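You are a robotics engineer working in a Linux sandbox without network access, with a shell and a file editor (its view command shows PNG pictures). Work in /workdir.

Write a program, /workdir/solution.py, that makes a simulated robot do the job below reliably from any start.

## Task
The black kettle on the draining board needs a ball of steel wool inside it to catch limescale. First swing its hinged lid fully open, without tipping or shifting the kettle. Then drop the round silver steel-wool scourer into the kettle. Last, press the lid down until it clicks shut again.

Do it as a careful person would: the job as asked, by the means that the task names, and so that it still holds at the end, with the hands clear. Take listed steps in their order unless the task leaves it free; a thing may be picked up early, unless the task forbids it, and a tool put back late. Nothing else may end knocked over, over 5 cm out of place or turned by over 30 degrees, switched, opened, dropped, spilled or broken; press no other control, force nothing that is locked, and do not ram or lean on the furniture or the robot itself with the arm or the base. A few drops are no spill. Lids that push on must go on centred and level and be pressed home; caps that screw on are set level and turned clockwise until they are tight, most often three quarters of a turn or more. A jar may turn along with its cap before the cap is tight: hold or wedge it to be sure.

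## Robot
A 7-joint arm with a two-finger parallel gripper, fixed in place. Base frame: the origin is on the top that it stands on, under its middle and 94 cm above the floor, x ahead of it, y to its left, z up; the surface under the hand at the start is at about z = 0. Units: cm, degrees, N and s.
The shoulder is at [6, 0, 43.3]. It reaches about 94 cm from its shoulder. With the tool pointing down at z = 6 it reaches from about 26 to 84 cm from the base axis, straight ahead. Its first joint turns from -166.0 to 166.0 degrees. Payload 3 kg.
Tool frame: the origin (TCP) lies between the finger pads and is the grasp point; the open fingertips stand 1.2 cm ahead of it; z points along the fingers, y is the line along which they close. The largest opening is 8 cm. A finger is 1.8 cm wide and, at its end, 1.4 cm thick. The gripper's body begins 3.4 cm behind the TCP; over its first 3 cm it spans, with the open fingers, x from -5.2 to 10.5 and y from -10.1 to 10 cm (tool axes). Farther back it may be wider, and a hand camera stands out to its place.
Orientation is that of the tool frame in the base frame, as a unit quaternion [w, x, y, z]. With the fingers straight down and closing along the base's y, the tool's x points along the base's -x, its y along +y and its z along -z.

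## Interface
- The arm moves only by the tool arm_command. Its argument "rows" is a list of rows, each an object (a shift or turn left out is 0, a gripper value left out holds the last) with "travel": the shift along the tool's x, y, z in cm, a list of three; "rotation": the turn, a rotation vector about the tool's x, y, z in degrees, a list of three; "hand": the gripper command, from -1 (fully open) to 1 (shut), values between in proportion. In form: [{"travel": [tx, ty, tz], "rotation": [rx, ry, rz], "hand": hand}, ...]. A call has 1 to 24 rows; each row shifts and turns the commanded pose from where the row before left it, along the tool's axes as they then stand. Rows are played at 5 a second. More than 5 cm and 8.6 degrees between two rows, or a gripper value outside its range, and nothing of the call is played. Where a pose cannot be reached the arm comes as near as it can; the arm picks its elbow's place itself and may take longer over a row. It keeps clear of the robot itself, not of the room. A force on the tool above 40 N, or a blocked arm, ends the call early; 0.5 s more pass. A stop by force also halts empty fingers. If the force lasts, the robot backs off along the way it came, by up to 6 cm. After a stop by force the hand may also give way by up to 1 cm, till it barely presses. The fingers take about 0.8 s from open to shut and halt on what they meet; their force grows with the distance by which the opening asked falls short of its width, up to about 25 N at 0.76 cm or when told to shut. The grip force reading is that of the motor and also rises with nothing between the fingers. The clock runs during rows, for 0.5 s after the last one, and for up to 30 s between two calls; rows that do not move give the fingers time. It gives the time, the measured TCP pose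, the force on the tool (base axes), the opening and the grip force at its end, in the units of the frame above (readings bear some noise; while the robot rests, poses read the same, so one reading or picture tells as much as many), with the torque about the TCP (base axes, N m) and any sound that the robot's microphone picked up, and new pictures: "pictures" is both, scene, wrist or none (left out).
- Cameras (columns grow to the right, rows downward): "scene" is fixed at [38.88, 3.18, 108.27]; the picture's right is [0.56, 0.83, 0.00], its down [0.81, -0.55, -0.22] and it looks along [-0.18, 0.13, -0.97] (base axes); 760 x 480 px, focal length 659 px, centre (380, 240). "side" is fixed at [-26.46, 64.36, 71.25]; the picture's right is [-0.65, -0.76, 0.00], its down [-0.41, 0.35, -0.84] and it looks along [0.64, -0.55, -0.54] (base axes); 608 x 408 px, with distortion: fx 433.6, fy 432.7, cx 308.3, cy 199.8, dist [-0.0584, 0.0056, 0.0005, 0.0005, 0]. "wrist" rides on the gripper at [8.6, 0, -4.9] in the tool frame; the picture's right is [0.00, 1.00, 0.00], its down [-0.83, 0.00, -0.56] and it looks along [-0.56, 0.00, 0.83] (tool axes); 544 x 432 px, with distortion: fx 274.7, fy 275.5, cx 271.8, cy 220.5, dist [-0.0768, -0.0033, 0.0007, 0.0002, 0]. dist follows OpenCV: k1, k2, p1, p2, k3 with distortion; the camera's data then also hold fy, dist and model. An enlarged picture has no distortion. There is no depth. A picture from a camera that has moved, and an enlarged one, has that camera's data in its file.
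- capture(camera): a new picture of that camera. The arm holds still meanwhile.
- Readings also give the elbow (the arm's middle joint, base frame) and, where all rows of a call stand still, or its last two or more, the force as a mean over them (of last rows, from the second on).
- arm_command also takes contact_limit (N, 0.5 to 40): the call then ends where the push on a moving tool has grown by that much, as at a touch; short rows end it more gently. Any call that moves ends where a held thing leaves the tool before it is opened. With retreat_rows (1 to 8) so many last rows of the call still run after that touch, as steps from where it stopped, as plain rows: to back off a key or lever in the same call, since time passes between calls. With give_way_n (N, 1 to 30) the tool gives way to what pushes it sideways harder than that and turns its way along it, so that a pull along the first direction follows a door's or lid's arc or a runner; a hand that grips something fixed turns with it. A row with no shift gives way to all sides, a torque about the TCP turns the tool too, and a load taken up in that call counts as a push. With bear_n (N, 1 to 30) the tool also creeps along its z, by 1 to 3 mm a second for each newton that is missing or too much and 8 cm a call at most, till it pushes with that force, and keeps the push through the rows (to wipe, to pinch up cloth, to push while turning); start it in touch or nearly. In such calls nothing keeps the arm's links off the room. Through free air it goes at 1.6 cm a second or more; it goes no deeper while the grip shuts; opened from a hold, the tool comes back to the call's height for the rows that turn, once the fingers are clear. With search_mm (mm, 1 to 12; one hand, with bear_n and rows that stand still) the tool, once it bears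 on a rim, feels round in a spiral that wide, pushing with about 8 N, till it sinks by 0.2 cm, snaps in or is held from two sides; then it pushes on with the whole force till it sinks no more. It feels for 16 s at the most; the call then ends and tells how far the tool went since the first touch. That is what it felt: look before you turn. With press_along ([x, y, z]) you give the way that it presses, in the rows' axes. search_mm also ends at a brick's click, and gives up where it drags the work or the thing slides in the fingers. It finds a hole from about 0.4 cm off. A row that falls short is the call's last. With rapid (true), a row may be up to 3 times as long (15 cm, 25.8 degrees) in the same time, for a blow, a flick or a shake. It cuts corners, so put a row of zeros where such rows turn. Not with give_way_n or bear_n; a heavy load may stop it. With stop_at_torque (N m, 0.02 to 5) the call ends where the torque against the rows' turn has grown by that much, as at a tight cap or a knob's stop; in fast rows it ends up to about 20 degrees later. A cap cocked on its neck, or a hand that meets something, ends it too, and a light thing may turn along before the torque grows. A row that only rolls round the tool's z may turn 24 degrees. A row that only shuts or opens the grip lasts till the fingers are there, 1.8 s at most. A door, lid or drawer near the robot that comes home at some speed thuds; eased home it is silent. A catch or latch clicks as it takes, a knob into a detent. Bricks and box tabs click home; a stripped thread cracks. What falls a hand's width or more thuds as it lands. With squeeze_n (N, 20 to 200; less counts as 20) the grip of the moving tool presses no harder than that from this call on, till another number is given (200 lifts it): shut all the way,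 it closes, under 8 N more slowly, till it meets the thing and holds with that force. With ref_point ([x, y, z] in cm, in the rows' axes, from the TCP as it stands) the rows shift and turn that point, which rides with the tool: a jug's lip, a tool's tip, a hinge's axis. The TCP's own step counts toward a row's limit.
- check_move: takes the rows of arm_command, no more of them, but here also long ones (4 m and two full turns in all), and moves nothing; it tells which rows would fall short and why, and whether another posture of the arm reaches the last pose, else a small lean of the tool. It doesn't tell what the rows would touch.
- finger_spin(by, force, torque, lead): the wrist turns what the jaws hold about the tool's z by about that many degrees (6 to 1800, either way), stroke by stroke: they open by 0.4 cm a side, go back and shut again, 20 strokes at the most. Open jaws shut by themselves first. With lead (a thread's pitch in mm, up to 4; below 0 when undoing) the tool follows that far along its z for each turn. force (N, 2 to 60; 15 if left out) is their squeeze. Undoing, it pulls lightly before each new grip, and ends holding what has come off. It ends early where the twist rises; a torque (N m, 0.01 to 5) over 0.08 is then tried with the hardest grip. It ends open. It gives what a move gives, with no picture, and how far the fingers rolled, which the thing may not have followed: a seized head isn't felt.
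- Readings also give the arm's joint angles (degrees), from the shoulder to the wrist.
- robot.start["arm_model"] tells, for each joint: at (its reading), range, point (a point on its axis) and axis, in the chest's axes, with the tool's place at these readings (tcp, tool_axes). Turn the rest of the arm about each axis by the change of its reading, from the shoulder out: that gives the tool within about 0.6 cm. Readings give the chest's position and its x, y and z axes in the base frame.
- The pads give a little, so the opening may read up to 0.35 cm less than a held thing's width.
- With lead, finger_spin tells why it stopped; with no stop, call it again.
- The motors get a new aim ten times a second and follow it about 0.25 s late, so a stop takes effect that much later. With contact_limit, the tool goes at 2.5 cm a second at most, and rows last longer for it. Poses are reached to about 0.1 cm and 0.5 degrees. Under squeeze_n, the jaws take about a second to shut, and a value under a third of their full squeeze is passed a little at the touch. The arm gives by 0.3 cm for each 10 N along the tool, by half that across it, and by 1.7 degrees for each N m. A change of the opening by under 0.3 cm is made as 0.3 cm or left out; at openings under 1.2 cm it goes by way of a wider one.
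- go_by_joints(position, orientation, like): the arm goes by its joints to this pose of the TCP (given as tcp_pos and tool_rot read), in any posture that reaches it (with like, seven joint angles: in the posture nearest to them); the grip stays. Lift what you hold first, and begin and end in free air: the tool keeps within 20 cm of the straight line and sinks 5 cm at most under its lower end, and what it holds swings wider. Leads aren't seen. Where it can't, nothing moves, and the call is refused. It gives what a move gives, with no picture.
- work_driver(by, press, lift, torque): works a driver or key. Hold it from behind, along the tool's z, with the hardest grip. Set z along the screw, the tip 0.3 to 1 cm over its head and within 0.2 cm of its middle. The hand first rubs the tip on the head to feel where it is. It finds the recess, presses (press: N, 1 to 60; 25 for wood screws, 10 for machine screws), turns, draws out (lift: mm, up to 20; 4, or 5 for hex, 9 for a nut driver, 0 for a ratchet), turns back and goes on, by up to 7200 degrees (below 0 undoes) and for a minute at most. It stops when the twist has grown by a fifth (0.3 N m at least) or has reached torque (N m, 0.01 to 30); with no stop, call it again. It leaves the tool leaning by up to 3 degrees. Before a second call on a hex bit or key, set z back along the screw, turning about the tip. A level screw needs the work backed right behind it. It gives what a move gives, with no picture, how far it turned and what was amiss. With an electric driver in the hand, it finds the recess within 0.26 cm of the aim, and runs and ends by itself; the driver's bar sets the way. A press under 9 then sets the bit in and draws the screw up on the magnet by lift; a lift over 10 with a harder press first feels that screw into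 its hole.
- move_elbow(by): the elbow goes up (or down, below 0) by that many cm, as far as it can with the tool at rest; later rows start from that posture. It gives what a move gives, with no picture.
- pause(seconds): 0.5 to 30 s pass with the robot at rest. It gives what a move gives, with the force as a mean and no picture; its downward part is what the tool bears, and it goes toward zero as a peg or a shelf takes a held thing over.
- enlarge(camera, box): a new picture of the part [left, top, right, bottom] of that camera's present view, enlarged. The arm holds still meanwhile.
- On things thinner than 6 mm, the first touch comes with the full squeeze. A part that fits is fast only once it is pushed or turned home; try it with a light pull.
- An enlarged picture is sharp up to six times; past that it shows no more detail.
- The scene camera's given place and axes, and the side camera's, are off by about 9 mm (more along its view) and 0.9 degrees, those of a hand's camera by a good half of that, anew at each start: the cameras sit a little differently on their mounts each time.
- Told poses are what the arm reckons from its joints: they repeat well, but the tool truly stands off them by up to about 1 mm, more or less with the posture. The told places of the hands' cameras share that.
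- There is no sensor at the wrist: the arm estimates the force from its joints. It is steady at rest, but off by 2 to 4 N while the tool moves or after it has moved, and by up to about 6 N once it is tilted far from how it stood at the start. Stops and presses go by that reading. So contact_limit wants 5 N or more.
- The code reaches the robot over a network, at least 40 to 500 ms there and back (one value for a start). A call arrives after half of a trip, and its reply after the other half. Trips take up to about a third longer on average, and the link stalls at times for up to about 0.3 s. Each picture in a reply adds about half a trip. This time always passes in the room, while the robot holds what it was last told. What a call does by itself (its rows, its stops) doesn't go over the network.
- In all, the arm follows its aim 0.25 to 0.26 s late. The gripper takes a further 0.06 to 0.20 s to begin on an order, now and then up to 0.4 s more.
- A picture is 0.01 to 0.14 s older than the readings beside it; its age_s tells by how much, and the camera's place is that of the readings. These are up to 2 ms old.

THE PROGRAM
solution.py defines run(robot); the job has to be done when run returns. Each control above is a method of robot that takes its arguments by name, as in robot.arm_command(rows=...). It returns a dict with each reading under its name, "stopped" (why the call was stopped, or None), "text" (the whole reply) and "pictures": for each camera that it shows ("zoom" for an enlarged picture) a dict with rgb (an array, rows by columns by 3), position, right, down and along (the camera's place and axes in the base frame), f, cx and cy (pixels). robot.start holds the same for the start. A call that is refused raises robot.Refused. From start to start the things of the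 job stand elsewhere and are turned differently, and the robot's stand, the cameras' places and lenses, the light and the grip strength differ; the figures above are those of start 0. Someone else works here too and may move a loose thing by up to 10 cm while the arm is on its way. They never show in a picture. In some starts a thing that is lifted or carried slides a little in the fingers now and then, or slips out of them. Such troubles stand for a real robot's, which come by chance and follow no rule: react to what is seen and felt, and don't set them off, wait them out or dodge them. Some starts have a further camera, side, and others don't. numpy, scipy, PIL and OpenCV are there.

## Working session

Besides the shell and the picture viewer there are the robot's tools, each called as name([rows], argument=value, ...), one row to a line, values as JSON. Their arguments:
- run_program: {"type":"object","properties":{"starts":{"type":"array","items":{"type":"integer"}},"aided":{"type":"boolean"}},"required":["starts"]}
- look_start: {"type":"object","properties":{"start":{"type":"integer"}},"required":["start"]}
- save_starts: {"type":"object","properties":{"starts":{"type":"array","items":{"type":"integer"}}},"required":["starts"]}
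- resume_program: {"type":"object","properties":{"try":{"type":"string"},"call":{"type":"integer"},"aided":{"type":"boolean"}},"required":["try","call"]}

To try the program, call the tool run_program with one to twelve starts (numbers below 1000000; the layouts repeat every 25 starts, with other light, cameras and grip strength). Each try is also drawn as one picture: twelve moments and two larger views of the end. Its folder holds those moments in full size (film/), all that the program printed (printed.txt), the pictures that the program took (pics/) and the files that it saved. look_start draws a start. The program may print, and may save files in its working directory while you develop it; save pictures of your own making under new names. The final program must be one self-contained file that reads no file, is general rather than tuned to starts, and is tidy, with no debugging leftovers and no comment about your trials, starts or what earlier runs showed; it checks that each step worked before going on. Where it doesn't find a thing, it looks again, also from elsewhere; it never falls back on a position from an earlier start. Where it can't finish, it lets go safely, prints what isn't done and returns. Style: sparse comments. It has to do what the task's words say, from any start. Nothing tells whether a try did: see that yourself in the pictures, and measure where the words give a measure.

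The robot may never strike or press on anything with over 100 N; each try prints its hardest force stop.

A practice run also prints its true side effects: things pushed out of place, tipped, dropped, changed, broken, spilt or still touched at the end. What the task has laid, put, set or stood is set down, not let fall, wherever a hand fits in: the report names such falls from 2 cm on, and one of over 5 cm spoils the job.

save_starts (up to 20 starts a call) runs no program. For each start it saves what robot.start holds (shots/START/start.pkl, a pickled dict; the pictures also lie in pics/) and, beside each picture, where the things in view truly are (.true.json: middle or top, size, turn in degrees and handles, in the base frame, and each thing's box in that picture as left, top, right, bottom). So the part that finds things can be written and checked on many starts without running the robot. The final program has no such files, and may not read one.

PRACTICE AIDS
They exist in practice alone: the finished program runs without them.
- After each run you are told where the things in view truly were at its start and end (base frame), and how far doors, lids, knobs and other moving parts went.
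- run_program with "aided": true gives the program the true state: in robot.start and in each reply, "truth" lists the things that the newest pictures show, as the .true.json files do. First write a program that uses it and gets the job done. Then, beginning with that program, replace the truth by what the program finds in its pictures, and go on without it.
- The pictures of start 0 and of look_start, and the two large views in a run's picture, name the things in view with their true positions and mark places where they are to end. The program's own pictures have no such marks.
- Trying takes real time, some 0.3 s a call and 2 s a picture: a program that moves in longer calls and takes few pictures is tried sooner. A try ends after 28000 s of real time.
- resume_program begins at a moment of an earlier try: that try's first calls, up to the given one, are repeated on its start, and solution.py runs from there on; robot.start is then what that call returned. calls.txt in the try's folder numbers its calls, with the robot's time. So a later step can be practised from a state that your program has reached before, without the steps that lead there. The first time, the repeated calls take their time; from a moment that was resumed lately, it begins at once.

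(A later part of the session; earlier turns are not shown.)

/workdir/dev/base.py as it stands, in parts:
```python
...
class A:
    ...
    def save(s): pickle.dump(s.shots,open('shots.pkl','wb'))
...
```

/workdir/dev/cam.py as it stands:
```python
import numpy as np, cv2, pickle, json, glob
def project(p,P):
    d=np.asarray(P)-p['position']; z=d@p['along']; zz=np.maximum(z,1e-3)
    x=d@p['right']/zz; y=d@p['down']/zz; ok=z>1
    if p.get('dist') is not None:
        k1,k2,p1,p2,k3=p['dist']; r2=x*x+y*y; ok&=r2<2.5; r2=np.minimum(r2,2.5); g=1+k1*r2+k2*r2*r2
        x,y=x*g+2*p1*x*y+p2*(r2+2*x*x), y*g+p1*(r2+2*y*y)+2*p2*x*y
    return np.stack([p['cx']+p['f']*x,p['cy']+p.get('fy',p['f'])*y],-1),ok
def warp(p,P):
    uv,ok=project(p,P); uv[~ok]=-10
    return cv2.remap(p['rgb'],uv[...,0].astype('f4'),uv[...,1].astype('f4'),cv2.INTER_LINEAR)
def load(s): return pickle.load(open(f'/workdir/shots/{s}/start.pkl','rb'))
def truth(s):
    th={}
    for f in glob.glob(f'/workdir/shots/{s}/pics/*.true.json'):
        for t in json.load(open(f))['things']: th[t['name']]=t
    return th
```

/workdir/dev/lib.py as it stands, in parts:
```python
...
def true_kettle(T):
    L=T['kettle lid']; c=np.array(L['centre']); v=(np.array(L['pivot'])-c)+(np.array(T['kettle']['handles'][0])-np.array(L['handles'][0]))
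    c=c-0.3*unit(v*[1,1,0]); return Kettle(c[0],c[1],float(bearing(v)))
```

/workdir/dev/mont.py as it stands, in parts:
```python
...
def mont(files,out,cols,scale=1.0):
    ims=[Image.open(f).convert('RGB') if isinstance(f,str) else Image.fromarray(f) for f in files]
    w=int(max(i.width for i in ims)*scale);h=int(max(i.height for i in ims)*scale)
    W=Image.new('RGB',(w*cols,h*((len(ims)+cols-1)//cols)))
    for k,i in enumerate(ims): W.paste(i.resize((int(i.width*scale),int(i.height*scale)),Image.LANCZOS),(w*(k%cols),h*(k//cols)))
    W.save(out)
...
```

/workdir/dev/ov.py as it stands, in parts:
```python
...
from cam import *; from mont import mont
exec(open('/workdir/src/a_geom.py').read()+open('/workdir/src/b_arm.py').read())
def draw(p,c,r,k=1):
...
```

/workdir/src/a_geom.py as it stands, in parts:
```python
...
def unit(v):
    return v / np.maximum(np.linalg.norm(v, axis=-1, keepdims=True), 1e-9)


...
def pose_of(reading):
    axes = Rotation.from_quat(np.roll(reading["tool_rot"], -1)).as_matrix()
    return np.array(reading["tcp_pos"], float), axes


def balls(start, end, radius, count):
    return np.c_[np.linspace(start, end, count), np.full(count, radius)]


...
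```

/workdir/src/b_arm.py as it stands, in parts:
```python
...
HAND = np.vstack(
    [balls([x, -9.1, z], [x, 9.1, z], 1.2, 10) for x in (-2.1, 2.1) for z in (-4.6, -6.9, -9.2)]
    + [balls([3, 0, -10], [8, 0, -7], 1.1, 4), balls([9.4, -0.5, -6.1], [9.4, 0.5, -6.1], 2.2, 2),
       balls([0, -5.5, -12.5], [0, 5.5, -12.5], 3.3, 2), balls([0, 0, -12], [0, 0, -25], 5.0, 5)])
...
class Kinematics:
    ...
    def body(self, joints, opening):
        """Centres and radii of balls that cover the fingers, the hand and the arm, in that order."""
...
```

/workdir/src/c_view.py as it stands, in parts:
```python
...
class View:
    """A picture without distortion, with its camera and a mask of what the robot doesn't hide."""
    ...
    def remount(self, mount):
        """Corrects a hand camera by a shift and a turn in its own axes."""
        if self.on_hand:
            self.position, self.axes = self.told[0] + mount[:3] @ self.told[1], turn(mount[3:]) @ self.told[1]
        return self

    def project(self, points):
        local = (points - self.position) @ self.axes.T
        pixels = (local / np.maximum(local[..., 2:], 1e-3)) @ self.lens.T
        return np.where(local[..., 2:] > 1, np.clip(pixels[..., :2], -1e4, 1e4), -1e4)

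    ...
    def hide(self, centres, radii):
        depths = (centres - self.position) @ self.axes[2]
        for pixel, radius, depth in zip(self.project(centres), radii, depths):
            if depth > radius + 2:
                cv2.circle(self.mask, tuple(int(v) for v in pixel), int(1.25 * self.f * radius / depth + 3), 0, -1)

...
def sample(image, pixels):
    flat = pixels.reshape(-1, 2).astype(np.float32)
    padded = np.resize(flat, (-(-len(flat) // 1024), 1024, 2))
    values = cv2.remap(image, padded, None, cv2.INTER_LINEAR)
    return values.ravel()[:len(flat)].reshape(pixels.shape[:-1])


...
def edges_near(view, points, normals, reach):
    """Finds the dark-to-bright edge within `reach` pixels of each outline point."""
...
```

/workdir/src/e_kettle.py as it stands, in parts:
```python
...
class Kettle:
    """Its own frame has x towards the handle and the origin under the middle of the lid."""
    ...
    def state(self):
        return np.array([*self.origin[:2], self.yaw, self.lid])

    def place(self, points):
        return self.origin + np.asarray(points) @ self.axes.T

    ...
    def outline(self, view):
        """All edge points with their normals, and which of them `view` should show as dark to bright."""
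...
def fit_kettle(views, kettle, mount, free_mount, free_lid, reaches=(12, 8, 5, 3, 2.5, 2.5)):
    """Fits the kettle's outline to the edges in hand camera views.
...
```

```bash
cd /workdir; cat runs/011_start9/printed.txt; ls runs/011_start9 runs/011_start9/pics | head -80; cat runs/011_start9/calls.txt | cut -c1-160 | head -150
```

```text
walls [(44.5, np.float64(35.3), 3), (134.5, np.float64(20.0), 0), (-135.5, np.float64(66.4), 36), (-45.5, np.float64(44.5), 49)]
limits [(44, 25.0), (134, 25.0), (-136, 66.4), (-45, 44.5)]
search kettle [array([  3.3, -30.3,   0. ]), array([ -3. , -35.3,   0. ])]
limits [(44, 25.0), (134, 25.0), (-136, 66.4), (-45, 44.5)]
kettle fit [  3.14 -30.95 241.73   0.  ] [-0.01 -0.25  0.71  0.33  0.2   0.42] [0.87 0.72 0.81 0.82] err [-0.04  0.01] -0.3 lid -0.0
limits [(44, 25.0), (134, 25.0), (-136, 66.4), (-45, 44.5)]
walls [(44.8, np.float64(30.0), 3), (134.8, np.float64(20.0), 0), (-135.2, np.float64(66.4), 125), (-45.2, np.float64(44.7), 310)]
limits [(45, 24.0), (-135, 61.2), (-45, 44.7)]
== opening the lid 14.6
plan [  0.3   8.3 -49.6   0.8   1. ] [-90. -28.  -7. 166.  -0.  49.  22.] 3.4 1.5
in place [-0.03  0.01 -0.06  0.  ] [0.78] err [-0.03 -0.03] -0.3 lid -0.0
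knob 2.27 [-0.1  1.6 -0.4] [-86. -13. -10. 169.   1.  32.  21.]
  arc 2.27 [ 4.2  2.5 -0.1] [-0.02  0.02  0.08] [-86. -14. -12. 163.   4.  44.  17.]
  arc 2.27 [4.  5.6 4.4] [0.01 0.07 0.06] [-86. -10. -14. 155.   5.  54.  15.]
  arc 2.27 [-0.8  4.8  6.8] [-0.07 -0.07  0.1 ] [-86.  -4. -16. 146.   7.  64.  12.]
  arc 2.28 [ 1.2  4.1 10.5] [ 0.04 -0.02  0.13] [-87.   4. -17. 136.  10.  72.   9.]
in place [-0.04 -0.05  0.22  0.07] [0.42] err [0.03 0.02] -0.0 lid 82.0
search kettle [array([  2. , -31.5,   0. ])]
limits [(45, 24.0), (-135, 61.2), (-45, 44.7)]
kettle fit [  3.13 -30.96 242.04  82.96] [-0.01 -0.25  0.71  0.33  0.2   0.42] [0.72 0.47] err [-0.03  0.04] 0.0 lid 82.0
kettle fit [  3.14 -30.97 241.96   0.  ] [-0.01 -0.25  0.71  0.33  0.2   0.42] [0.6  0.33] err [-0.03  0.04] -0.0 lid 82.0
kettle fit [  3.14 -30.97 242.07  80.75] [-0.01 -0.25  0.71  0.33  0.2   0.42] [0.62 0.47] err [-0.02  0.05] 0.1 lid 82.0
kettle fit [  3.14 -30.96 242.17  82.99] [-0.01 -0.25  0.71  0.33  0.2   0.42] [0.49 0.72] err [-0.03  0.06] 0.2 lid 82.0
limits [(45, 24.0), (-135, 61.2), (-45, 44.7)]
== dropping the scourer in 48.8
search scourer [array([ 27.8, -28.5,   0. ]), array([30.8,  0.7,  0. ])]
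scourer [ 28.08 -29.26   1.8 ] 0.59 0.111 [27.8, -29.1, 1.8]
scourer [ 28.06 -29.28   1.8 ] 0.52 0.095 [27.8, -29.1, 1.8]
limits [(45, 24.0), (-135, 61.2), (-45, 44.7)]
scourer [ 28.07 -29.26   1.8 ] 0.52 0.096 [27.8, -29.1, 1.8]
bottles [(array([29.1, -1.3,  0. ]), 0.29)] [31.7, 0.3, 10.2]
plan [-46.6 -12.5  -9.3  31.4  -5.5  -2.5] [-29. -37. -48. 168. -24.  33.  -8.] 1.7 1.5
scourer [ 27.99 -29.21   1.8 ] 0.57 0.113 [27.8, -29.1, 1.8]
scourer [ 28.1  -29.09   1.8 ] 0.55 0.124 [27.8, -29.1, 1.8]
scourer [ 27.65 -29.09   1.8 ] 0.53 0.132 [27.8, -29.1, 1.8]
grasp 4.96 [ 27.9  -29.1    2.71] [  93.  -48. -154.  154.   12.  -27.  -37.]
plan [ -6.5  -2.6 -15.3  24.5] [-73. -40. -13. 163. -25.  65.  54.] 3.5 1.5
in place [ 0.    0.08 -0.06 -1.61] [0.71] err [-0.11  0.01] 0.1 lid 82.0
  STOP/HEARD stopped in row 21: the force on the tool changed by as much as was asked; the commanded pose now lies on the row's line, as far along as the tool got None [3.59, -30.34, 25.15] [-1.1, -0.6, 1.5] 4.01
search kettle [array([  2. , -30.3,   0. ])]
limits [(45, 24.0), (-135, 61.2), (-45, 44.7)]
kettle fit [  3.14 -30.99 241.91  80.58] [-0.01 -0.25  0.71  0.33  0.2   0.42] [0.39 0.64] err [-0.    0.04] -0.1 lid 81.7
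kettle fit [  3.13 -30.99 241.92  80.6 ] [-0.01 -0.25  0.71  0.33  0.2   0.42] [0.38 0.64] err [-0.01  0.04] -0.1 lid 81.7
kettle fit [  3.15 -30.99 241.9    0.  ] [-0.01 -0.25  0.71  0.33  0.2   0.42] [0.33 0.58] err [-0.01  0.05] -0.1 lid 81.7
kettle fit [  3.12 -30.99 241.84  82.6 ] [-0.01 -0.25  0.71  0.33  0.2   0.42] [0.65 0.7 ] err [-0.    0.02] -0.2 lid 81.7
limits [(45, 24.0), (-135, 61.2), (-45, 44.7)]
plan [  1.8  -2.2 -17.8  24.6] [-73. -38. -12. 162. -25.  67.  47.] 3.5 1.5
in place [-0.04  0.09  0.22 -2.5 ] [0.76] err [-0.06 -0.03] 0.1 lid 81.7
  STOP/HEARD stopped in row 21: the force on the tool changed by as much as was asked; the commanded pose now lies on the row's line, as far along as the tool got None [3.53, -30.32, 25.52] [-0.7, 0.8, 0.3] 4.01
search kettle [array([  3.3, -30.3,   0. ])]
limits [(45, 24.0), (-135, 61.2), (-45, 44.7)]
kettle fit [  3.29 -31.13 240.16  83.18] [-0.01 -0.25  0.71  0.33  0.2   0.42] [0.52 0.66] err [-0.05  0.01] 0.2 lid 82.0
kettle fit [  3.3  -31.13 240.15  83.16] [-0.01 -0.25  0.71  0.33  0.2   0.42] [0.52 0.66] err [-0.05  0.01] 0.2 lid 82.0
kettle fit [  3.31 -31.14 240.1    0.  ] [-0.01 -0.25  0.71  0.33  0.2   0.42] [0.35 0.61] err [-0.05  0.02] 0.1 lid 82.0
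kettle fit [  3.3  -31.14 240.02  82.73] [-0.01 -0.25  0.71  0.33  0.2   0.42] [0.66 0.6 ] err [-0.04  0.01] 0.0 lid 82.0
limits [(45, 24.0), (-135, 61.2), (-45, 44.7)]
plan [ -1.7  -5.3 -15.5  24.5] [-73. -41. -13. 164. -26.  65.  53.] 3.5 1.5
in place [ 0.    0.07 -0.05 -2.07] [0.74] err [-0.1  -0.03] -0.0 lid 82.0
  STOP/HEARD None thud [3.58, -30.57, 24.41] [-0.5, 1.1, 0.3] 8.0
in place [ 0.03 -0.05 -0.34  0.32] [0.5] err [-0.02  0.03] -0.3 lid 82.0
inside [-1.1 -1.7  6.5] 0.6 0.205 [2.3, -29.4, 5.9]
== pressing the lid shut 160.1
plan [  0.7  10.4 -53.9   1.    0.3] [-56.  -9. -47. 136.   3.  77.  17.] 3.4 1.5
in place [ 0.04 -0.03 -0.39  0.23] [0.4] err [-0.04  0.02] -0.4 lid 82.0
search kettle [array([  3.3, -30.3,   0. ]), array([ -1.7, -35.3,   0. ])]
limits [(45, 24.0), (-135, 61.2), (-45, 44.7)]
kettle fit [  3.36 -31.12 239.86  80.97] [-0.01 -0.25  0.71  0.33  0.2   0.42] [0.55 0.67] err [-0.09  0.03] -0.1 lid 82.0
limits [(45, 24.0), (-135, 61.2), (-45, 44.7)]
plan [ -0.4   4.1 -56.4   0.7   0.7] [-65.  -8. -37. 136.   3.  75.  18.] 3.2 1.5
in place [-0.01 -0.07 -0.24  0.01] [0.56] err [-0.03  0.04] -0.4 lid 82.0
knob 2.28 [0.2 0.5 0.3] [-64.  -0. -38. 142.   8.  63.  13.]
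  arc 2.27 [-1.2 -1.8 -2.3] [-0.01  0.01 -0.07] [-65.  -9. -37. 150.   2.  56.  19.]
  arc 2.27 [-0.7 -1.7  0.7] [ 0.01 -0.12  0.12] [-66. -15. -34. 157.  -4.  49.  24.]
  arc 2.27 [ 2.7 -0.7  1.3] [0.04 0.06 0.13] [-68. -18. -32. 165.  -9.  41.  30.]
  arc 2.27 [3.1 2.7 2.1] [ 0.03  0.12 -0.05] [-69. -17. -30. 171. -13.  29.  34.]
plan [-115.4    4.1    0.5] [-80. -29. -17. 169. -11.  43.  29.] 4.5 1.5
in place [ 0.11  0.24 -0.45  0.  ] [0.82] err [-0.08 -0.11] -0.6 lid 2.9
  press [0.01420656 0.00127576 0.51319156] [-1.6  0.1  0.6]
  press [ 0.03420656 -0.00872424  0.32319156] [-0.7  1.2  3.4]
  press [0.04420656 0.01127576 0.28319156] [-0.6  3.3  9.2]
  press [0.03420656 0.03127576 0.20319156] [ 0.1  6.9 17.3]
  STOP/HEARD None click [4.08, -29.96, 23.89] [1.5, 9.4, 21.1] 0.0
  press [ 0.09420656  0.12127576 -0.00680844] [ 1.5  9.4 21.1]
cpu 34 clock 215.1 pictures 44
runs/011_start9:
calls.txt
film
film.png
pics
printed.txt
shots.pkl
solution.py

runs/011_start9/pics:
000_scene.json
000_scene.png
000_side.json
000_side.png
000_wrist.json
000_wrist.png
002_wrist.json
002_wrist.png
004_wrist.json
004_wrist.png
005_scene.json
005_scene.png
007_wrist.json
007_wrist.png
010_wrist.json
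010_wrist.png
012_wrist.json
012_wrist.png
014_wrist.json
014_wrist.png
020_wrist.json
020_wrist.png
032_wrist.json
032_wrist.png
033_scene.json
033_scene.png
034_side.json
034_side.png
035_wrist.json
035_wrist.png
037_wrist.json
037_wrist.png
040_wrist.json
040_wrist.png
042_wrist.json
042_wrist.png
046_wrist.json
046_wrist.png
050_wrist.json
050_wrist.png
055_wrist.json
055_wrist.png
058_wrist.json
058_wrist.png
060_wrist.json
060_wrist.png
071_wrist.json
071_wrist.png
075_scene.json
075_scene.png
076_side.json
076_side.png
077_wrist.json
077_wrist.png
080_wrist.json
080_wrist.png
083_wrist.json
083_wrist.png
085_wrist.json
085_wrist.png
089_wrist.json
089_wrist.png
093_scene.json
093_scene.png
094_side.json
094_side.png
095_wrist.json
095_wrist.png
097_wrist.json
097_wrist.png
1 1.2 s arm_command
2 1.3 s capture
3 2.5 s arm_command
4 2.6 s capture
5 2.8 s capture
6 5.7 s go_by_joints
7 5.8 s capture
8 10.0 s go_by_joints
9 10.1 s capture
10 12.9 s go_by_joints
11 13.0 s capture
12 14.6 s go_by_joints
13 14.7 s capture
14 17.6 s arm_command
15 22.1 s go_by_joints
16 24.2 s arm_command
17 24.3 s capture
18 26.5 s arm_command
19 28.0 s arm_command
20 29.6 s arm_command
21 31.2 s arm_command
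22 32.8 s arm_command
23 34.4 s arm_command
24 36.5 s arm_command
25 38.6 s arm_command
26 40.0 s go_by_joints
27 40.1 s capture
28 40.2 s capture
29 40.4 s capture
30 40.5 s capture
31 42.8 s go_by_joints
32 42.9 s capture
33 46.2 s go_by_joints
34 46.3 s capture
35 48.8 s go_by_joints
36 48.9 s capture
37 50.6 s arm_command
38 53.2 s go_by_joints
39 53.3 s capture
40 55.3 s go_by_joints
41 56.8 s go_by_joints
42 57.9 s go_by_joints
43 58.0 s capture
44 62.8 s go_by_joints
45 64.4 s go_by_joints
46 67.5 s arm_command
47 67.5 s capture
48 73.1 s arm_command
49 73.2 s capture
50 76.3 s arm_command
51 76.3 s capture
52 77.2 s arm_command
53 80.0 s arm_command
54 81.5 s arm_command
55 86.3 s arm_command
56 90.7 s go_by_joints
57 91.9 s go_by_joints
58 94.2 s go_by_joints
59 94.2 s capture
60 100.2 s arm_command
61 102.3 s arm_command
62 102.4 s capture
63 102.5 s capture
64 102.7 s capture
65 105.2 s go_by_joints
66 106.6 s go_by_joints
67 106.7 s capture
68 110.3 s go_by_joints
69 110.4 s capture
70 114.1 s go_by_joints
71 114.1 s capture
72 119.8 s go_by_joints
73 122.2 s go_by_joints
74 122.3 s capture
75 128.1 s arm_command
76 130.2 s arm_command
77 130.3 s capture
78 130.4 s capture
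79 130.6 s capture
80 132.2 s go_by_joints
81 132.3 s capture
82 135.9 s go_by_joints
83 136.0 s capture
84 139.6 s go_by_joints
85 139.7 s capture
86 145.4 s go_by_joints
87 148.0 s go_by_joints
88 148.0 s capture
89 153.7 s arm_command
90 155.1 s arm_command
91 157.5 s arm_command
92 158.3 s arm_command
93 160.1 s go_by_joints
94 160.2 s capture
95 161.4 s arm_command
96 166.2 s go_by_joints
97 168.2 s arm_command
98 168.3 s capture
99 169.8 s arm_command
100 169.8 s capture
101 170.0 s capture
102 170.1 s capture
103 172.6 s go_by_joints
104 174.2 s go_by_joints
105 174.3 s capture
106 178.5 s go_by_joints
107 178.6 s capture
108 180.0 s arm_command
109 185.4 s go_by_joints
110 187.4 s arm_command
111 187.5 s capture
112 189.8 s arm_command
113 191.4 s arm_command
114 193.8 s arm_command
115 195.4 s arm_command
116 197.2 s arm_command
117 198.8 s arm_command
118 200.9 s arm_command
119 203.1 s arm_command
120 204.3 s arm_command
121 206.3 s go_by_joints
122 206.4 s capture
123 208.8 s arm_command
124 209.6 s arm_command
125 210.4 s arm_command
126 211.2 s arm_command
127 212.0 s arm_command
128 212.8 s arm_command
129 215.1 s arm_command
130 217.5 s arm_command
```

```bash
cd /workdir/dev; cat > t_s9.py <<'E'
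from lib import *
d=pickle.load(open('/workdir/runs/011_start9/shots.pkl','rb'))
for i,x in enumerate(d['shots']):
    r=x['reading']; print(i,x['cam'],r['clock'],np.round(r['tcp_pos'],1),np.round(r['joint angles']).astype(int),r['gripper_width'],np.round(r['elbow']))
E
python3 t_s9.py
```

```text
0 wrist 1.2 [-14.7 -44.1  47.5] [-114  -12   -2  126    0   66 -115] 8.0 [ 5. -1. 76.]
1 wrist 2.5 [-14.6 -44.1  53.5] [-112  -14   -2  118   -1   75 -115] 8.0 [ 5. -0. 76.]
2 scene 2.5 [-14.6 -44.1  53.5] [-112  -14   -2  118   -1   75 -115] 8.0 [ 5. -0. 76.]
3 wrist 5.7 [  2.8 -34.7  34.7] [-94 -20   2 151  -9  64 -71] 8.0 [ 6.  3. 76.]
4 wrist 10.0 [  0.1 -38.6  35.4] [-98 -22   0 154  -1  47  68] 8.0 [ 6.  4. 76.]
5 wrist 12.9 [ -5.3 -35.9  33.9] [-104  -18   -5  152    2   53  -14] 8.0 [ 6.  2. 76.]
6 wrist 14.6 [ 11.1 -29.5  33.3] [-81 -28   2 160  -3  62 -19] 8.0 [ 5.  8. 75.]
7 wrist 24.2 [  3.8 -29.8  26.2] [-88 -21  -9 168   0  40  22] 4.6 [ 5.  4. 76.]
8 wrist 40.0 [ -0.5 -36.9  37. ] [-97 -21  -3 149   0  60  14] 4.58 [ 6.  4. 76.]
9 scene 40.0 [ -0.5 -36.9  37. ] [-97 -21  -3 149   0  60  14] 4.58 [ 6.  4. 76.]
10 side 40.0 [ -0.5 -36.9  37. ] [-97 -21  -3 149   0  60  14] 4.58 [ 6.  4. 76.]
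11 wrist 40.0 [ -0.5 -36.9  37. ] [-97 -21  -3 149   0  60  14] 4.58 [ 6.  4. 76.]
12 wrist 42.8 [ -2.1 -39.9  37.5] [-98 -20  -3 148  -1  53 -42] 4.58 [ 6.  3. 76.]
13 wrist 46.2 [  2.1 -38.9  35.8] [-96 -22   1 154   1  47  62] 4.58 [ 7.  4. 76.]
14 wrist 48.8 [ -3.1 -34.1  40.8] [-107  -21   -3  143   10   77  107] 4.58 [ 7.  4. 76.]
15 wrist 53.2 [  8.9 -29.8  36.4] [-85 -29  -5 155   7  71  45] 7.98 [ 5.  8. 75.]
16 wrist 57.9 [ 27.  -22.5  33.2] [-48 -35   7 167 -11  50  14] 7.98 [-1.  9. 74.]
17 wrist 67.5 [ 22.5 -30.8  25.5] [-19 -23 -56 170 -18  17 -12] 7.98 [-4. -4. 74.]
18 wrist 73.1 [ 25.2 -29.7  13.7] [  74  -22 -138  166    7  -11  -30] 7.98 [  6. -18.  70.]
19 wrist 76.3 [ 26.6 -28.8   7.8] [  88  -37 -150  161   11  -22  -34] 7.98 [  9. -25.  64.]
20 wrist 94.2 [  3.9 -29.4  36.9] [-74 -40 -13 163 -25  65  54] 4.01 [ 0. 13. 73.]
21 scene 102.3 [  4.  -29.5  37. ] [-73 -40 -13 163 -24  66  54] 4.01 [ 0. 13. 73.]
22 side 102.3 [  4.  -29.5  37. ] [-73 -40 -13 163 -24  66  54] 4.01 [ 0. 13. 73.]
23 wrist 102.3 [  4.  -29.5  37. ] [-73 -40 -13 163 -24  66  54] 4.01 [ 0. 13. 73.]
24 wrist 106.6 [  0.8 -38.9  37.3] [-96 -23  -2 152  -1  50  64] 4.01 [ 6.  5. 76.]
25 wrist 110.3 [ -0.9 -38.4  38.2] [-96 -20  -7 146   5  62 -48] 4.01 [ 5.  3. 76.]
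26 wrist 114.1 [  7.4 -34.3  36.2] [ -84  -26   -4  154   -1   60 -107] 4.01 [ 5.  7. 75.]
27 wrist 122.2 [  3.9 -29.5  37. ] [-73 -38 -12 162 -25  67  47] 4.02 [ 0. 12. 73.]
28 scene 130.2 [  3.9 -29.5  37. ] [-72 -38 -13 161 -25  68  47] 4.01 [ 0. 12. 73.]
29 side 130.2 [  3.9 -29.5  37. ] [-72 -38 -13 161 -25  68  47] 4.01 [ 0. 12. 73.]
30 wrist 130.2 [  3.9 -29.5  37. ] [-72 -38 -13 161 -25  68  47] 4.01 [ 0. 12. 73.]
31 wrist 132.2 [  2.  -39.   37.3] [-96 -23   0 152   0  50  66] 4.0 [ 6.  5. 76.]
32 wrist 135.9 [ -0.6 -38.3  38.2] [-96 -20  -6 146   6  62 -48] 4.02 [ 5.  3. 76.]
33 wrist 139.6 [  7.6 -34.3  36.3] [ -84  -26   -4  154   -1   60 -107] 4.01 [ 5.  6. 75.]
34 wrist 148.0 [  4.2 -29.7  37. ] [-73 -40 -13 164 -26  65  53] 4.02 [ 0. 13. 73.]
35 wrist 160.1 [ -0.4 -37.1  37. ] [-97 -21  -3 148   0  61  14] 8.0 [ 6.  3. 76.]
36 wrist 168.2 [ -0.5 -37.7  31.6] [-56  -4 -48 138   6  72  14] 4.6 [ 3. -6. 75.]
37 scene 169.8 [ -0.6 -37.8  35.3] [-56  -9 -47 136   3  77  17] 4.6 [ 1. -4. 75.]
38 side 169.8 [ -0.6 -37.8  35.3] [-56  -9 -47 136   3  77  17] 4.6 [ 1. -4. 75.]
39 wrist 169.8 [ -0.6 -37.8  35.3] [-56  -9 -47 136   3  77  17] 4.6 [ 1. -4. 75.]
40 wrist 174.2 [  1.8 -35.7  35.5] [-96 -26   0 156  -3  53  79] 4.6 [ 7.  6. 75.]
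41 wrist 178.5 [  2.6 -40.6  38.6] [-89 -16  -6 142   0  63 -61] 4.6 [ 5.  1. 76.]
42 wrist 187.4 [ -0.6 -37.8  31.4] [-65  -5 -38 139   4  69  16] 4.6 [ 3. -6. 75.]
43 wrist 206.3 [  3.9 -30.1  28.9] [-80 -29 -18 169 -11  43  29] 0.0 [ 2.  8. 75.]
```

View /workdir/runs/011_start9/film.png

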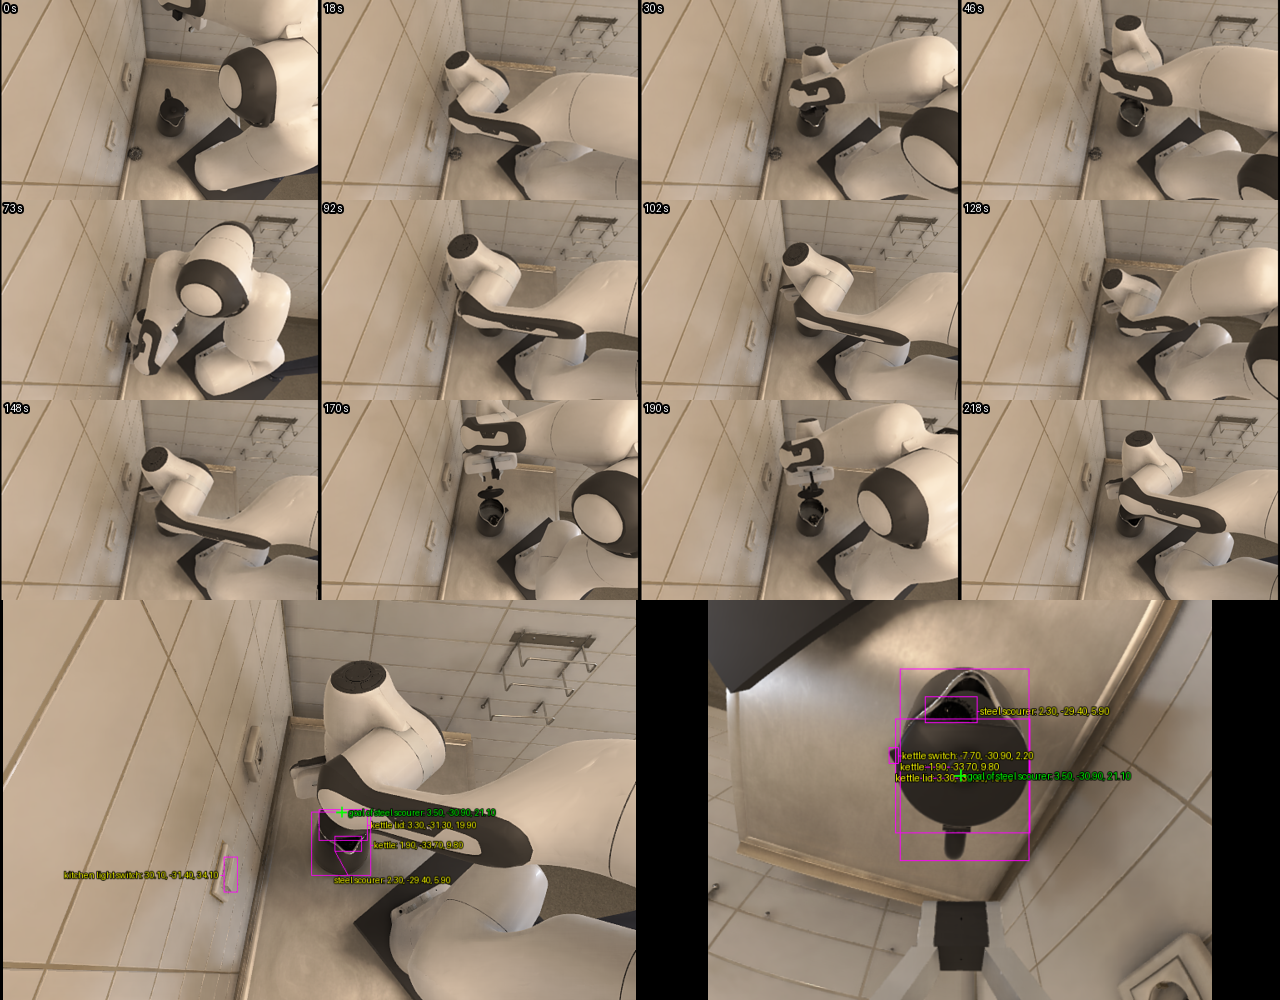

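```bash
cd /workdir/dev; cat mont.py; cat > t_s9b.py <<'E'
from lib import *
from PIL import Image
d=pickle.load(open('/workdir/runs/011_start9/shots.pkl','rb'))
S=d['shots']
ims=[S[i]['pic']['rgb'] for i in (20,22,21,27,29,34)]
W=max(i.shape[1] for i in ims); H=max(i.shape[0] for i in ims)
out=np.zeros((H*2,W*3,3),np.uint8)
for k,i in enumerate(ims): out[k//3*H:k//3*H+i.shape[0],k%3*W:k%3*W+i.shape[1]]=i
Image.fromarray(out).save('/tmp/a.png')
E
python3 t_s9b.py
```

```text
import sys
from PIL import Image
def mont(files,out,cols,scale=1.0):
    ims=[Image.open(f).convert('RGB') if isinstance(f,str) else Image.fromarray(f) for f in files]
    w=int(max(i.width for i in ims)*scale);h=int(max(i.height for i in ims)*scale)
    W=Image.new('RGB',(w*cols,h*((len(ims)+cols-1)//cols)))
    for k,i in enumerate(ims): W.paste(i.resize((int(i.width*scale),int(i.height*scale)),Image.LANCZOS),(w*(k%cols),h*(k//cols)))
    W.save(out)
if __name__=='__main__': mont(sys.argv[4:],sys.argv[1],int(sys.argv[2]),float(sys.argv[3]))
```

View /tmp/a.png

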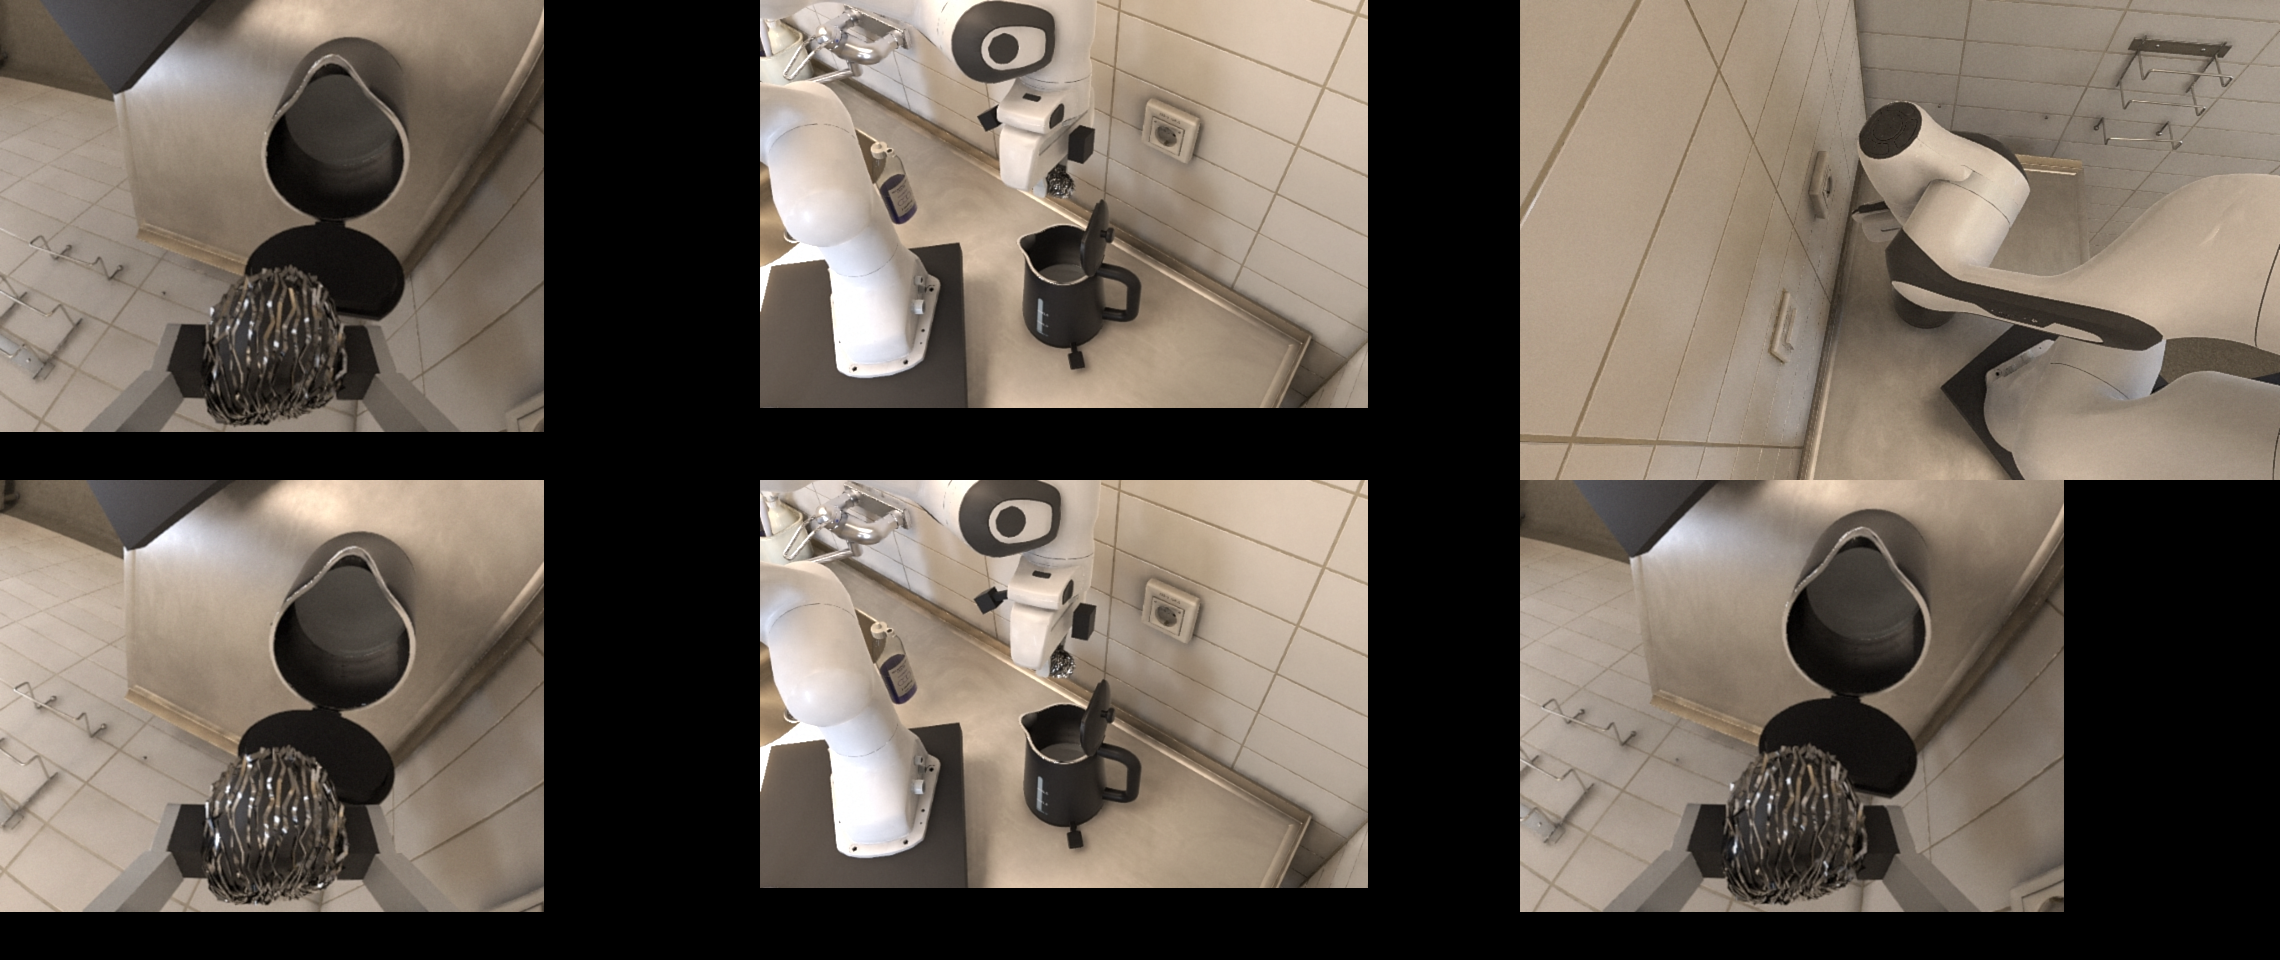

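```bash
cd /workdir/dev; cat > t_box.py <<'E'
from lib import *
import itertools
ims=[]
for run in ('011_start9','011_start0','011_start3','011_start6'):
  d=pickle.load(open(f'/workdir/runs/{run}/shots.pkl','rb'))
  S=[dict(cam=k,pic=p,reading=d['start']) for k,p in d['start']['pictures'].items()]+d['shots']
  for x in S:
    if x['cam']=='wrist': continue
    v=View(x['pic']); p,R=pose_of(x['reading'])
    to=unit(v.position-p)@R
    c=v.project(p+R@[0,0,-6])
    if not(40<c[0]<v.rgb.shape[1]-40 and 40<c[1]<v.rgb.shape[0]-40) or to[0]>0.35 or to[2]<-0.8: continue
    r=int(v.f*13/np.linalg.norm(v.position-p)); Z=500/(2*r)
    M=np.array([[Z,0,250-Z*c[0]],[0,Z,250-Z*c[1]]]); im=cv2.warpAffine(v.rgb,M,(500,500),flags=cv2.INTER_CUBIC)
    def L(a,b,col):
        q=[tuple(int(t) for t in M@np.r_[v.project(p+R@np.array(w,float)),1]) for w in (a,b)]; cv2.line(im,*q,col,1,cv2.LINE_AA)
    def box(lo,hi,col):
        C=list(itertools.product(*zip(lo,hi)))
        for a,b in itertools.combinations(C,2):
            if sum(i!=j for i,j in zip(a,b))==1: L(a,b,col)
    box([-5.2,-1.8,-8.6],[-3.2,1.8,-4.4],(255,0,0)); box([-3.1,-10.1,-10.3],[3.1,10,-3.5],(0,200,0)); L([0,0,0],[0,0,1.2],(0,0,255))
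    cv2.putText(im,str(to.round(2)),(5,15),0,0.5,(0,0,255)); ims.append(im)
print(len(ims)); mont(ims[:12],'/tmp/a.png',4)
E
python3 t_box.py
```

```text
5
```

View /tmp/a.png

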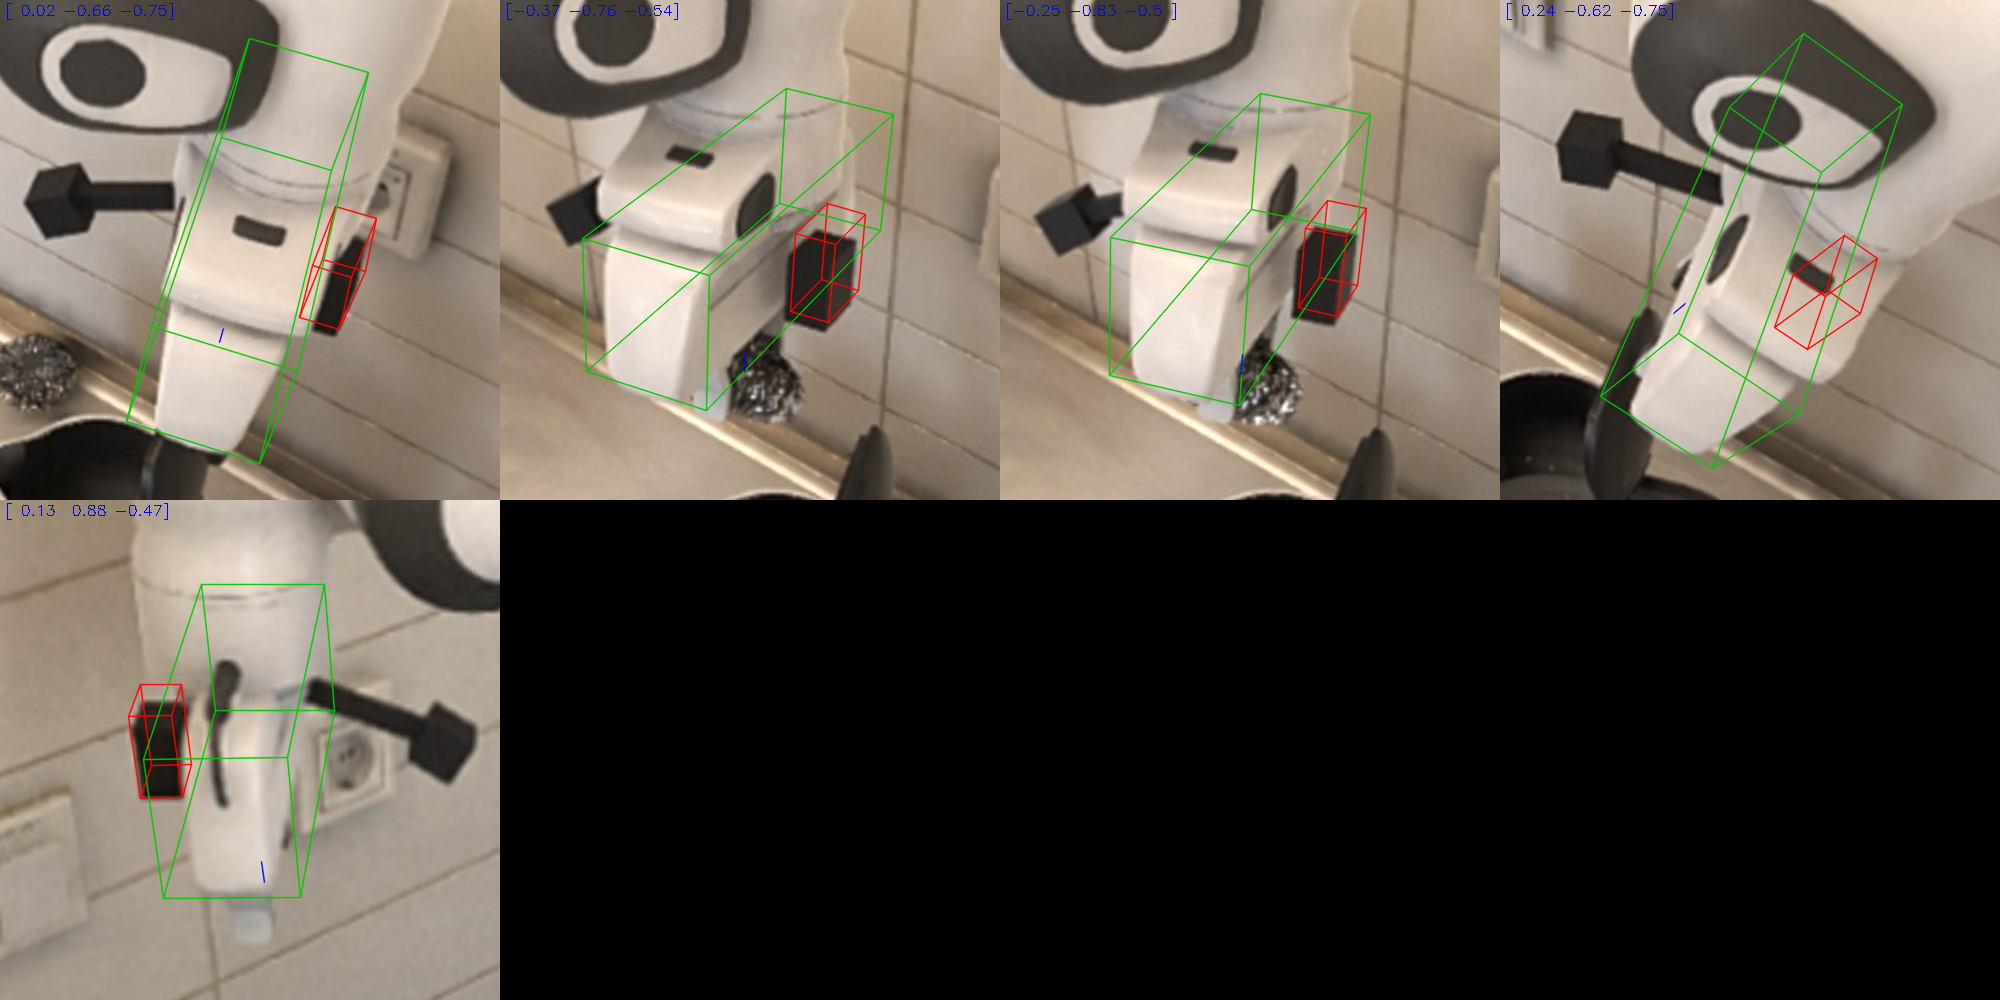

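```bash
cd /workdir/dev; python3 - <<'E'
import re
f='/workdir/src/b_arm.py'; s=open(f).read()
s=s.replace("""    + [balls([3, 0, -10], [8, 0, -7], 1.1, 4)""","""    + [balls([-4.2, -1.1, z], [-4.2, 1.1, z], 1.3, 2) for z in (-4.8, -6.9)]
    + [balls([3, 0, -10], [8, 0, -7], 1.1, 4)""")
open(f,'w').write(s)
E
cat >> lib.py <<'E'
def shots(run):
    d=pickle.load(open(f'/workdir/runs/{run}/shots.pkl','rb')); K=Kinematics(d['start']); out=[]
    mount=d['shots'][-1]['mount']
    for i,x in enumerate(d['shots']):
        rd=x['reading']; c,r=K.body(np.array([rd['joint angles']]),rd['gripper_width']); n=8 if x['cam']=='wrist' else len(r)
        v=View(x['pic'],(c[0,:n],r[:n]),x['cam']=='wrist').remount(mount); v.i=i; v.run=run; v.cam=x['cam']; v.reading=rd; v.T=x['truth']; v.mount=mount; v.load=x['load']; v.known=x['kettle']
        if x['load']:
            p,a=pose_of(rd); v.hide(p+np.outer([-2,0,2],a[:,0]),np.full(3,2.0))
        out.append(v)
    return out
def draw_fit(v,k,size=450,span=17):
    pts,nor,shown=k.outline(v); e,o,good,seen=edges_near(v,pts,nor,2.5); P=v.project(pts)
    c=v.project(k.place([2,0,19])); r=v.f*span/np.linalg.norm(v.position-k.place([0,0,19])); Z=size/(2*r)
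    M=np.array([[Z,0,size/2-Z*c[0]],[0,Z,size/2-Z*c[1]]]); g=(255*(v.rgb/255.)**0.6).astype(np.uint8); im=cv2.warpAffine(g,M,(size,size),flags=cv2.INTER_CUBIC)
    for p,q,gd,sn,sh,oo in zip(P,e,good,seen,shown,o):
        if sh and sn:
            ok=gd and abs((p-q)@oo)<1.2
            cv2.circle(im,tuple(int(t) for t in M@np.r_[p,1]),2,(0,255,0) if ok else (255,255,0) if gd else (255,0,0),-1)
    cv2.putText(im,f'{v.run} {v.i}',(5,15),0,0.5,(0,0,255)); return im
E
cat > t_open.py <<'E'
from lib import *
ims=[]
for run in ('011_start9','011_start0','011_start3','011_start6'):
    for v in shots(run):
        if v.cam!='wrist' or v.T['kettle lid']['now']<80: continue
        k=true_kettle(v.T); k=Kettle(*k.state[:3],82)
        if np.linalg.norm(v.position-k.place([0,0,19]))>32 or sample(v.mask,v.project(k.place([[0,0,19]])))[0]<0.5: continue
        k2,_,sh=fit_kettle([v],k,v.mount,False,True,(5,3,2.5))
        print(run,v.i,(k2.state-k.state).round(2),sh.round(2)); ims.append(draw_fit(v,k2))
mont(ims[::2][:20],'/tmp/a.png',5,0.85)
E
python3 t_open.py
```

```text
011_start9 8 [-0.01  0.2   0.61 -0.06] [0.07]
011_start9 11 [-0.16 -0.03  1.28 -0.03] [0.04]
011_start9 12 [-0.49 -0.05  3.89  0.  ] [0.04]
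011_start9 13 [ 0.1   0.07 -0.66  0.  ] [0.02]
011_start9 14 [-0.03 -0.35 -3.87  0.  ] [0.03]
011_start9 15 [0.24 0.55 1.76 0.21] [0.02]
011_start9 20 [ 0.14  0.15 -4.    0.13] [0.1]
011_start9 23 [ 0.07  0.01  1.7  -0.09] [0.09]
011_start9 24 [-0.    0.16  0.04  0.  ] [0.03]
011_start9 25 [0.02 0.3  5.07 0.  ] [0.05]
011_start9 26 [-0.06 -0.02  0.06  0.  ] [0.02]
011_start9 27 [ 0.16  0.13 -1.72  0.  ] [0.05]
011_start9 30 [-0.1   0.03 -1.45  0.  ] [0.09]
011_start9 31 [-0.01 -0.17 -0.29  0.  ] [0.02]
011_start9 32 [-0.13  0.01  0.53  0.  ] [0.06]
011_start9 33 [-0.26 -0.09  0.06  0.  ] [0.02]
011_start9 34 [-0.01 -0.07  0.59 -0.14] [0.06]
011_start9 35 [-0.06 -0.08 -0.59  0.  ] [0.09]
011_start9 36 [-0.37 -0.09 -0.09  0.  ] [0.12]
011_start9 39 [-0.4  -0.18  0.53  0.  ] [0.11]
011_start9 40 [ 0.01  0.07 -2.58 -2.18] [0.08]
011_start9 41 [ 0.09 -0.08  0.52  0.  ] [0.06]
011_start9 42 [-0.26 -0.09  0.47  0.  ] [0.08]
011_start0 8 [ 0.2  -0.24  8.81 -0.2 ] [0.05]
011_start0 14 [-0.06 -0.33  1.03  0.39] [0.08]
011_start0 15 [ 0.18  0.14 -0.74  0.  ] [0.1]
011_start0 16 [ 0.05 -0.1  -5.98  0.  ] [0.08]
011_start0 19 [-0.06 -0.04  0.79  0.  ] [0.08]
011_start0 20 [-0.02 -0.25 -0.87 -0.55] [0.06]
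011_start0 21 [-0.22  0.08  6.35 -1.53] [0.06]
011_start0 22 [ 0.19 -0.04 -3.33  0.  ] [0.08]
011_start3 8 [-0.36 -0.16 -1.4   0.  ] [0.03]
011_start3 14 [ 0.2  -0.04  1.27  0.  ] [0.07]
011_start3 15 [-0.05 -0.14 -2.18  0.  ] [0.13]
011_start3 16 [-0.06 -0.02 -2.29 -0.7 ] [0.07]
011_start3 19 [ 0.06  0.22  2.82 -1.55] [0.09]
011_start3 20 [ 0.11 -0.04 -2.08  0.03] [0.07]
011_start3 21 [-0.06 -0.13  0.73 -1.47] [0.08]
011_start3 22 [-0.04 -0.17 -1.76 -0.69] [0.06]
011_start3 25 [-0.19 -0.23 -5.09  0.38] [0.04]
011_start3 26 [ 0.08 -0.08 -0.98 -0.22] [0.04]
011_start3 27 [-0.2   0.26 -2.28  0.07] [0.04]
011_start3 28 [ 0.   -0.01 -2.39 -0.3 ] [0.04]
011_start3 31 [-0.14 -0.18 -5.94 -0.08] [0.04]
011_start3 32 [ 0.1  -0.27 -3.02  0.  ] [0.16]
011_start3 33 [-0.26  0.02 -0.36  0.67] [0.08]
011_start3 34 [-0.24 -0.14 -4.29  0.01] [0.07]
011_start6 8 [-0.2  -0.24  0.32 -2.33] [0.07]
011_start6 22 [-0.23  0.48  0.65  0.  ] [0.1]
011_start6 23 [-0.13 -0.08 -0.63 -2.46] [0.11]
011_start6 24 [-0.1  -0.14  0.53  0.4 ] [0.12]
```

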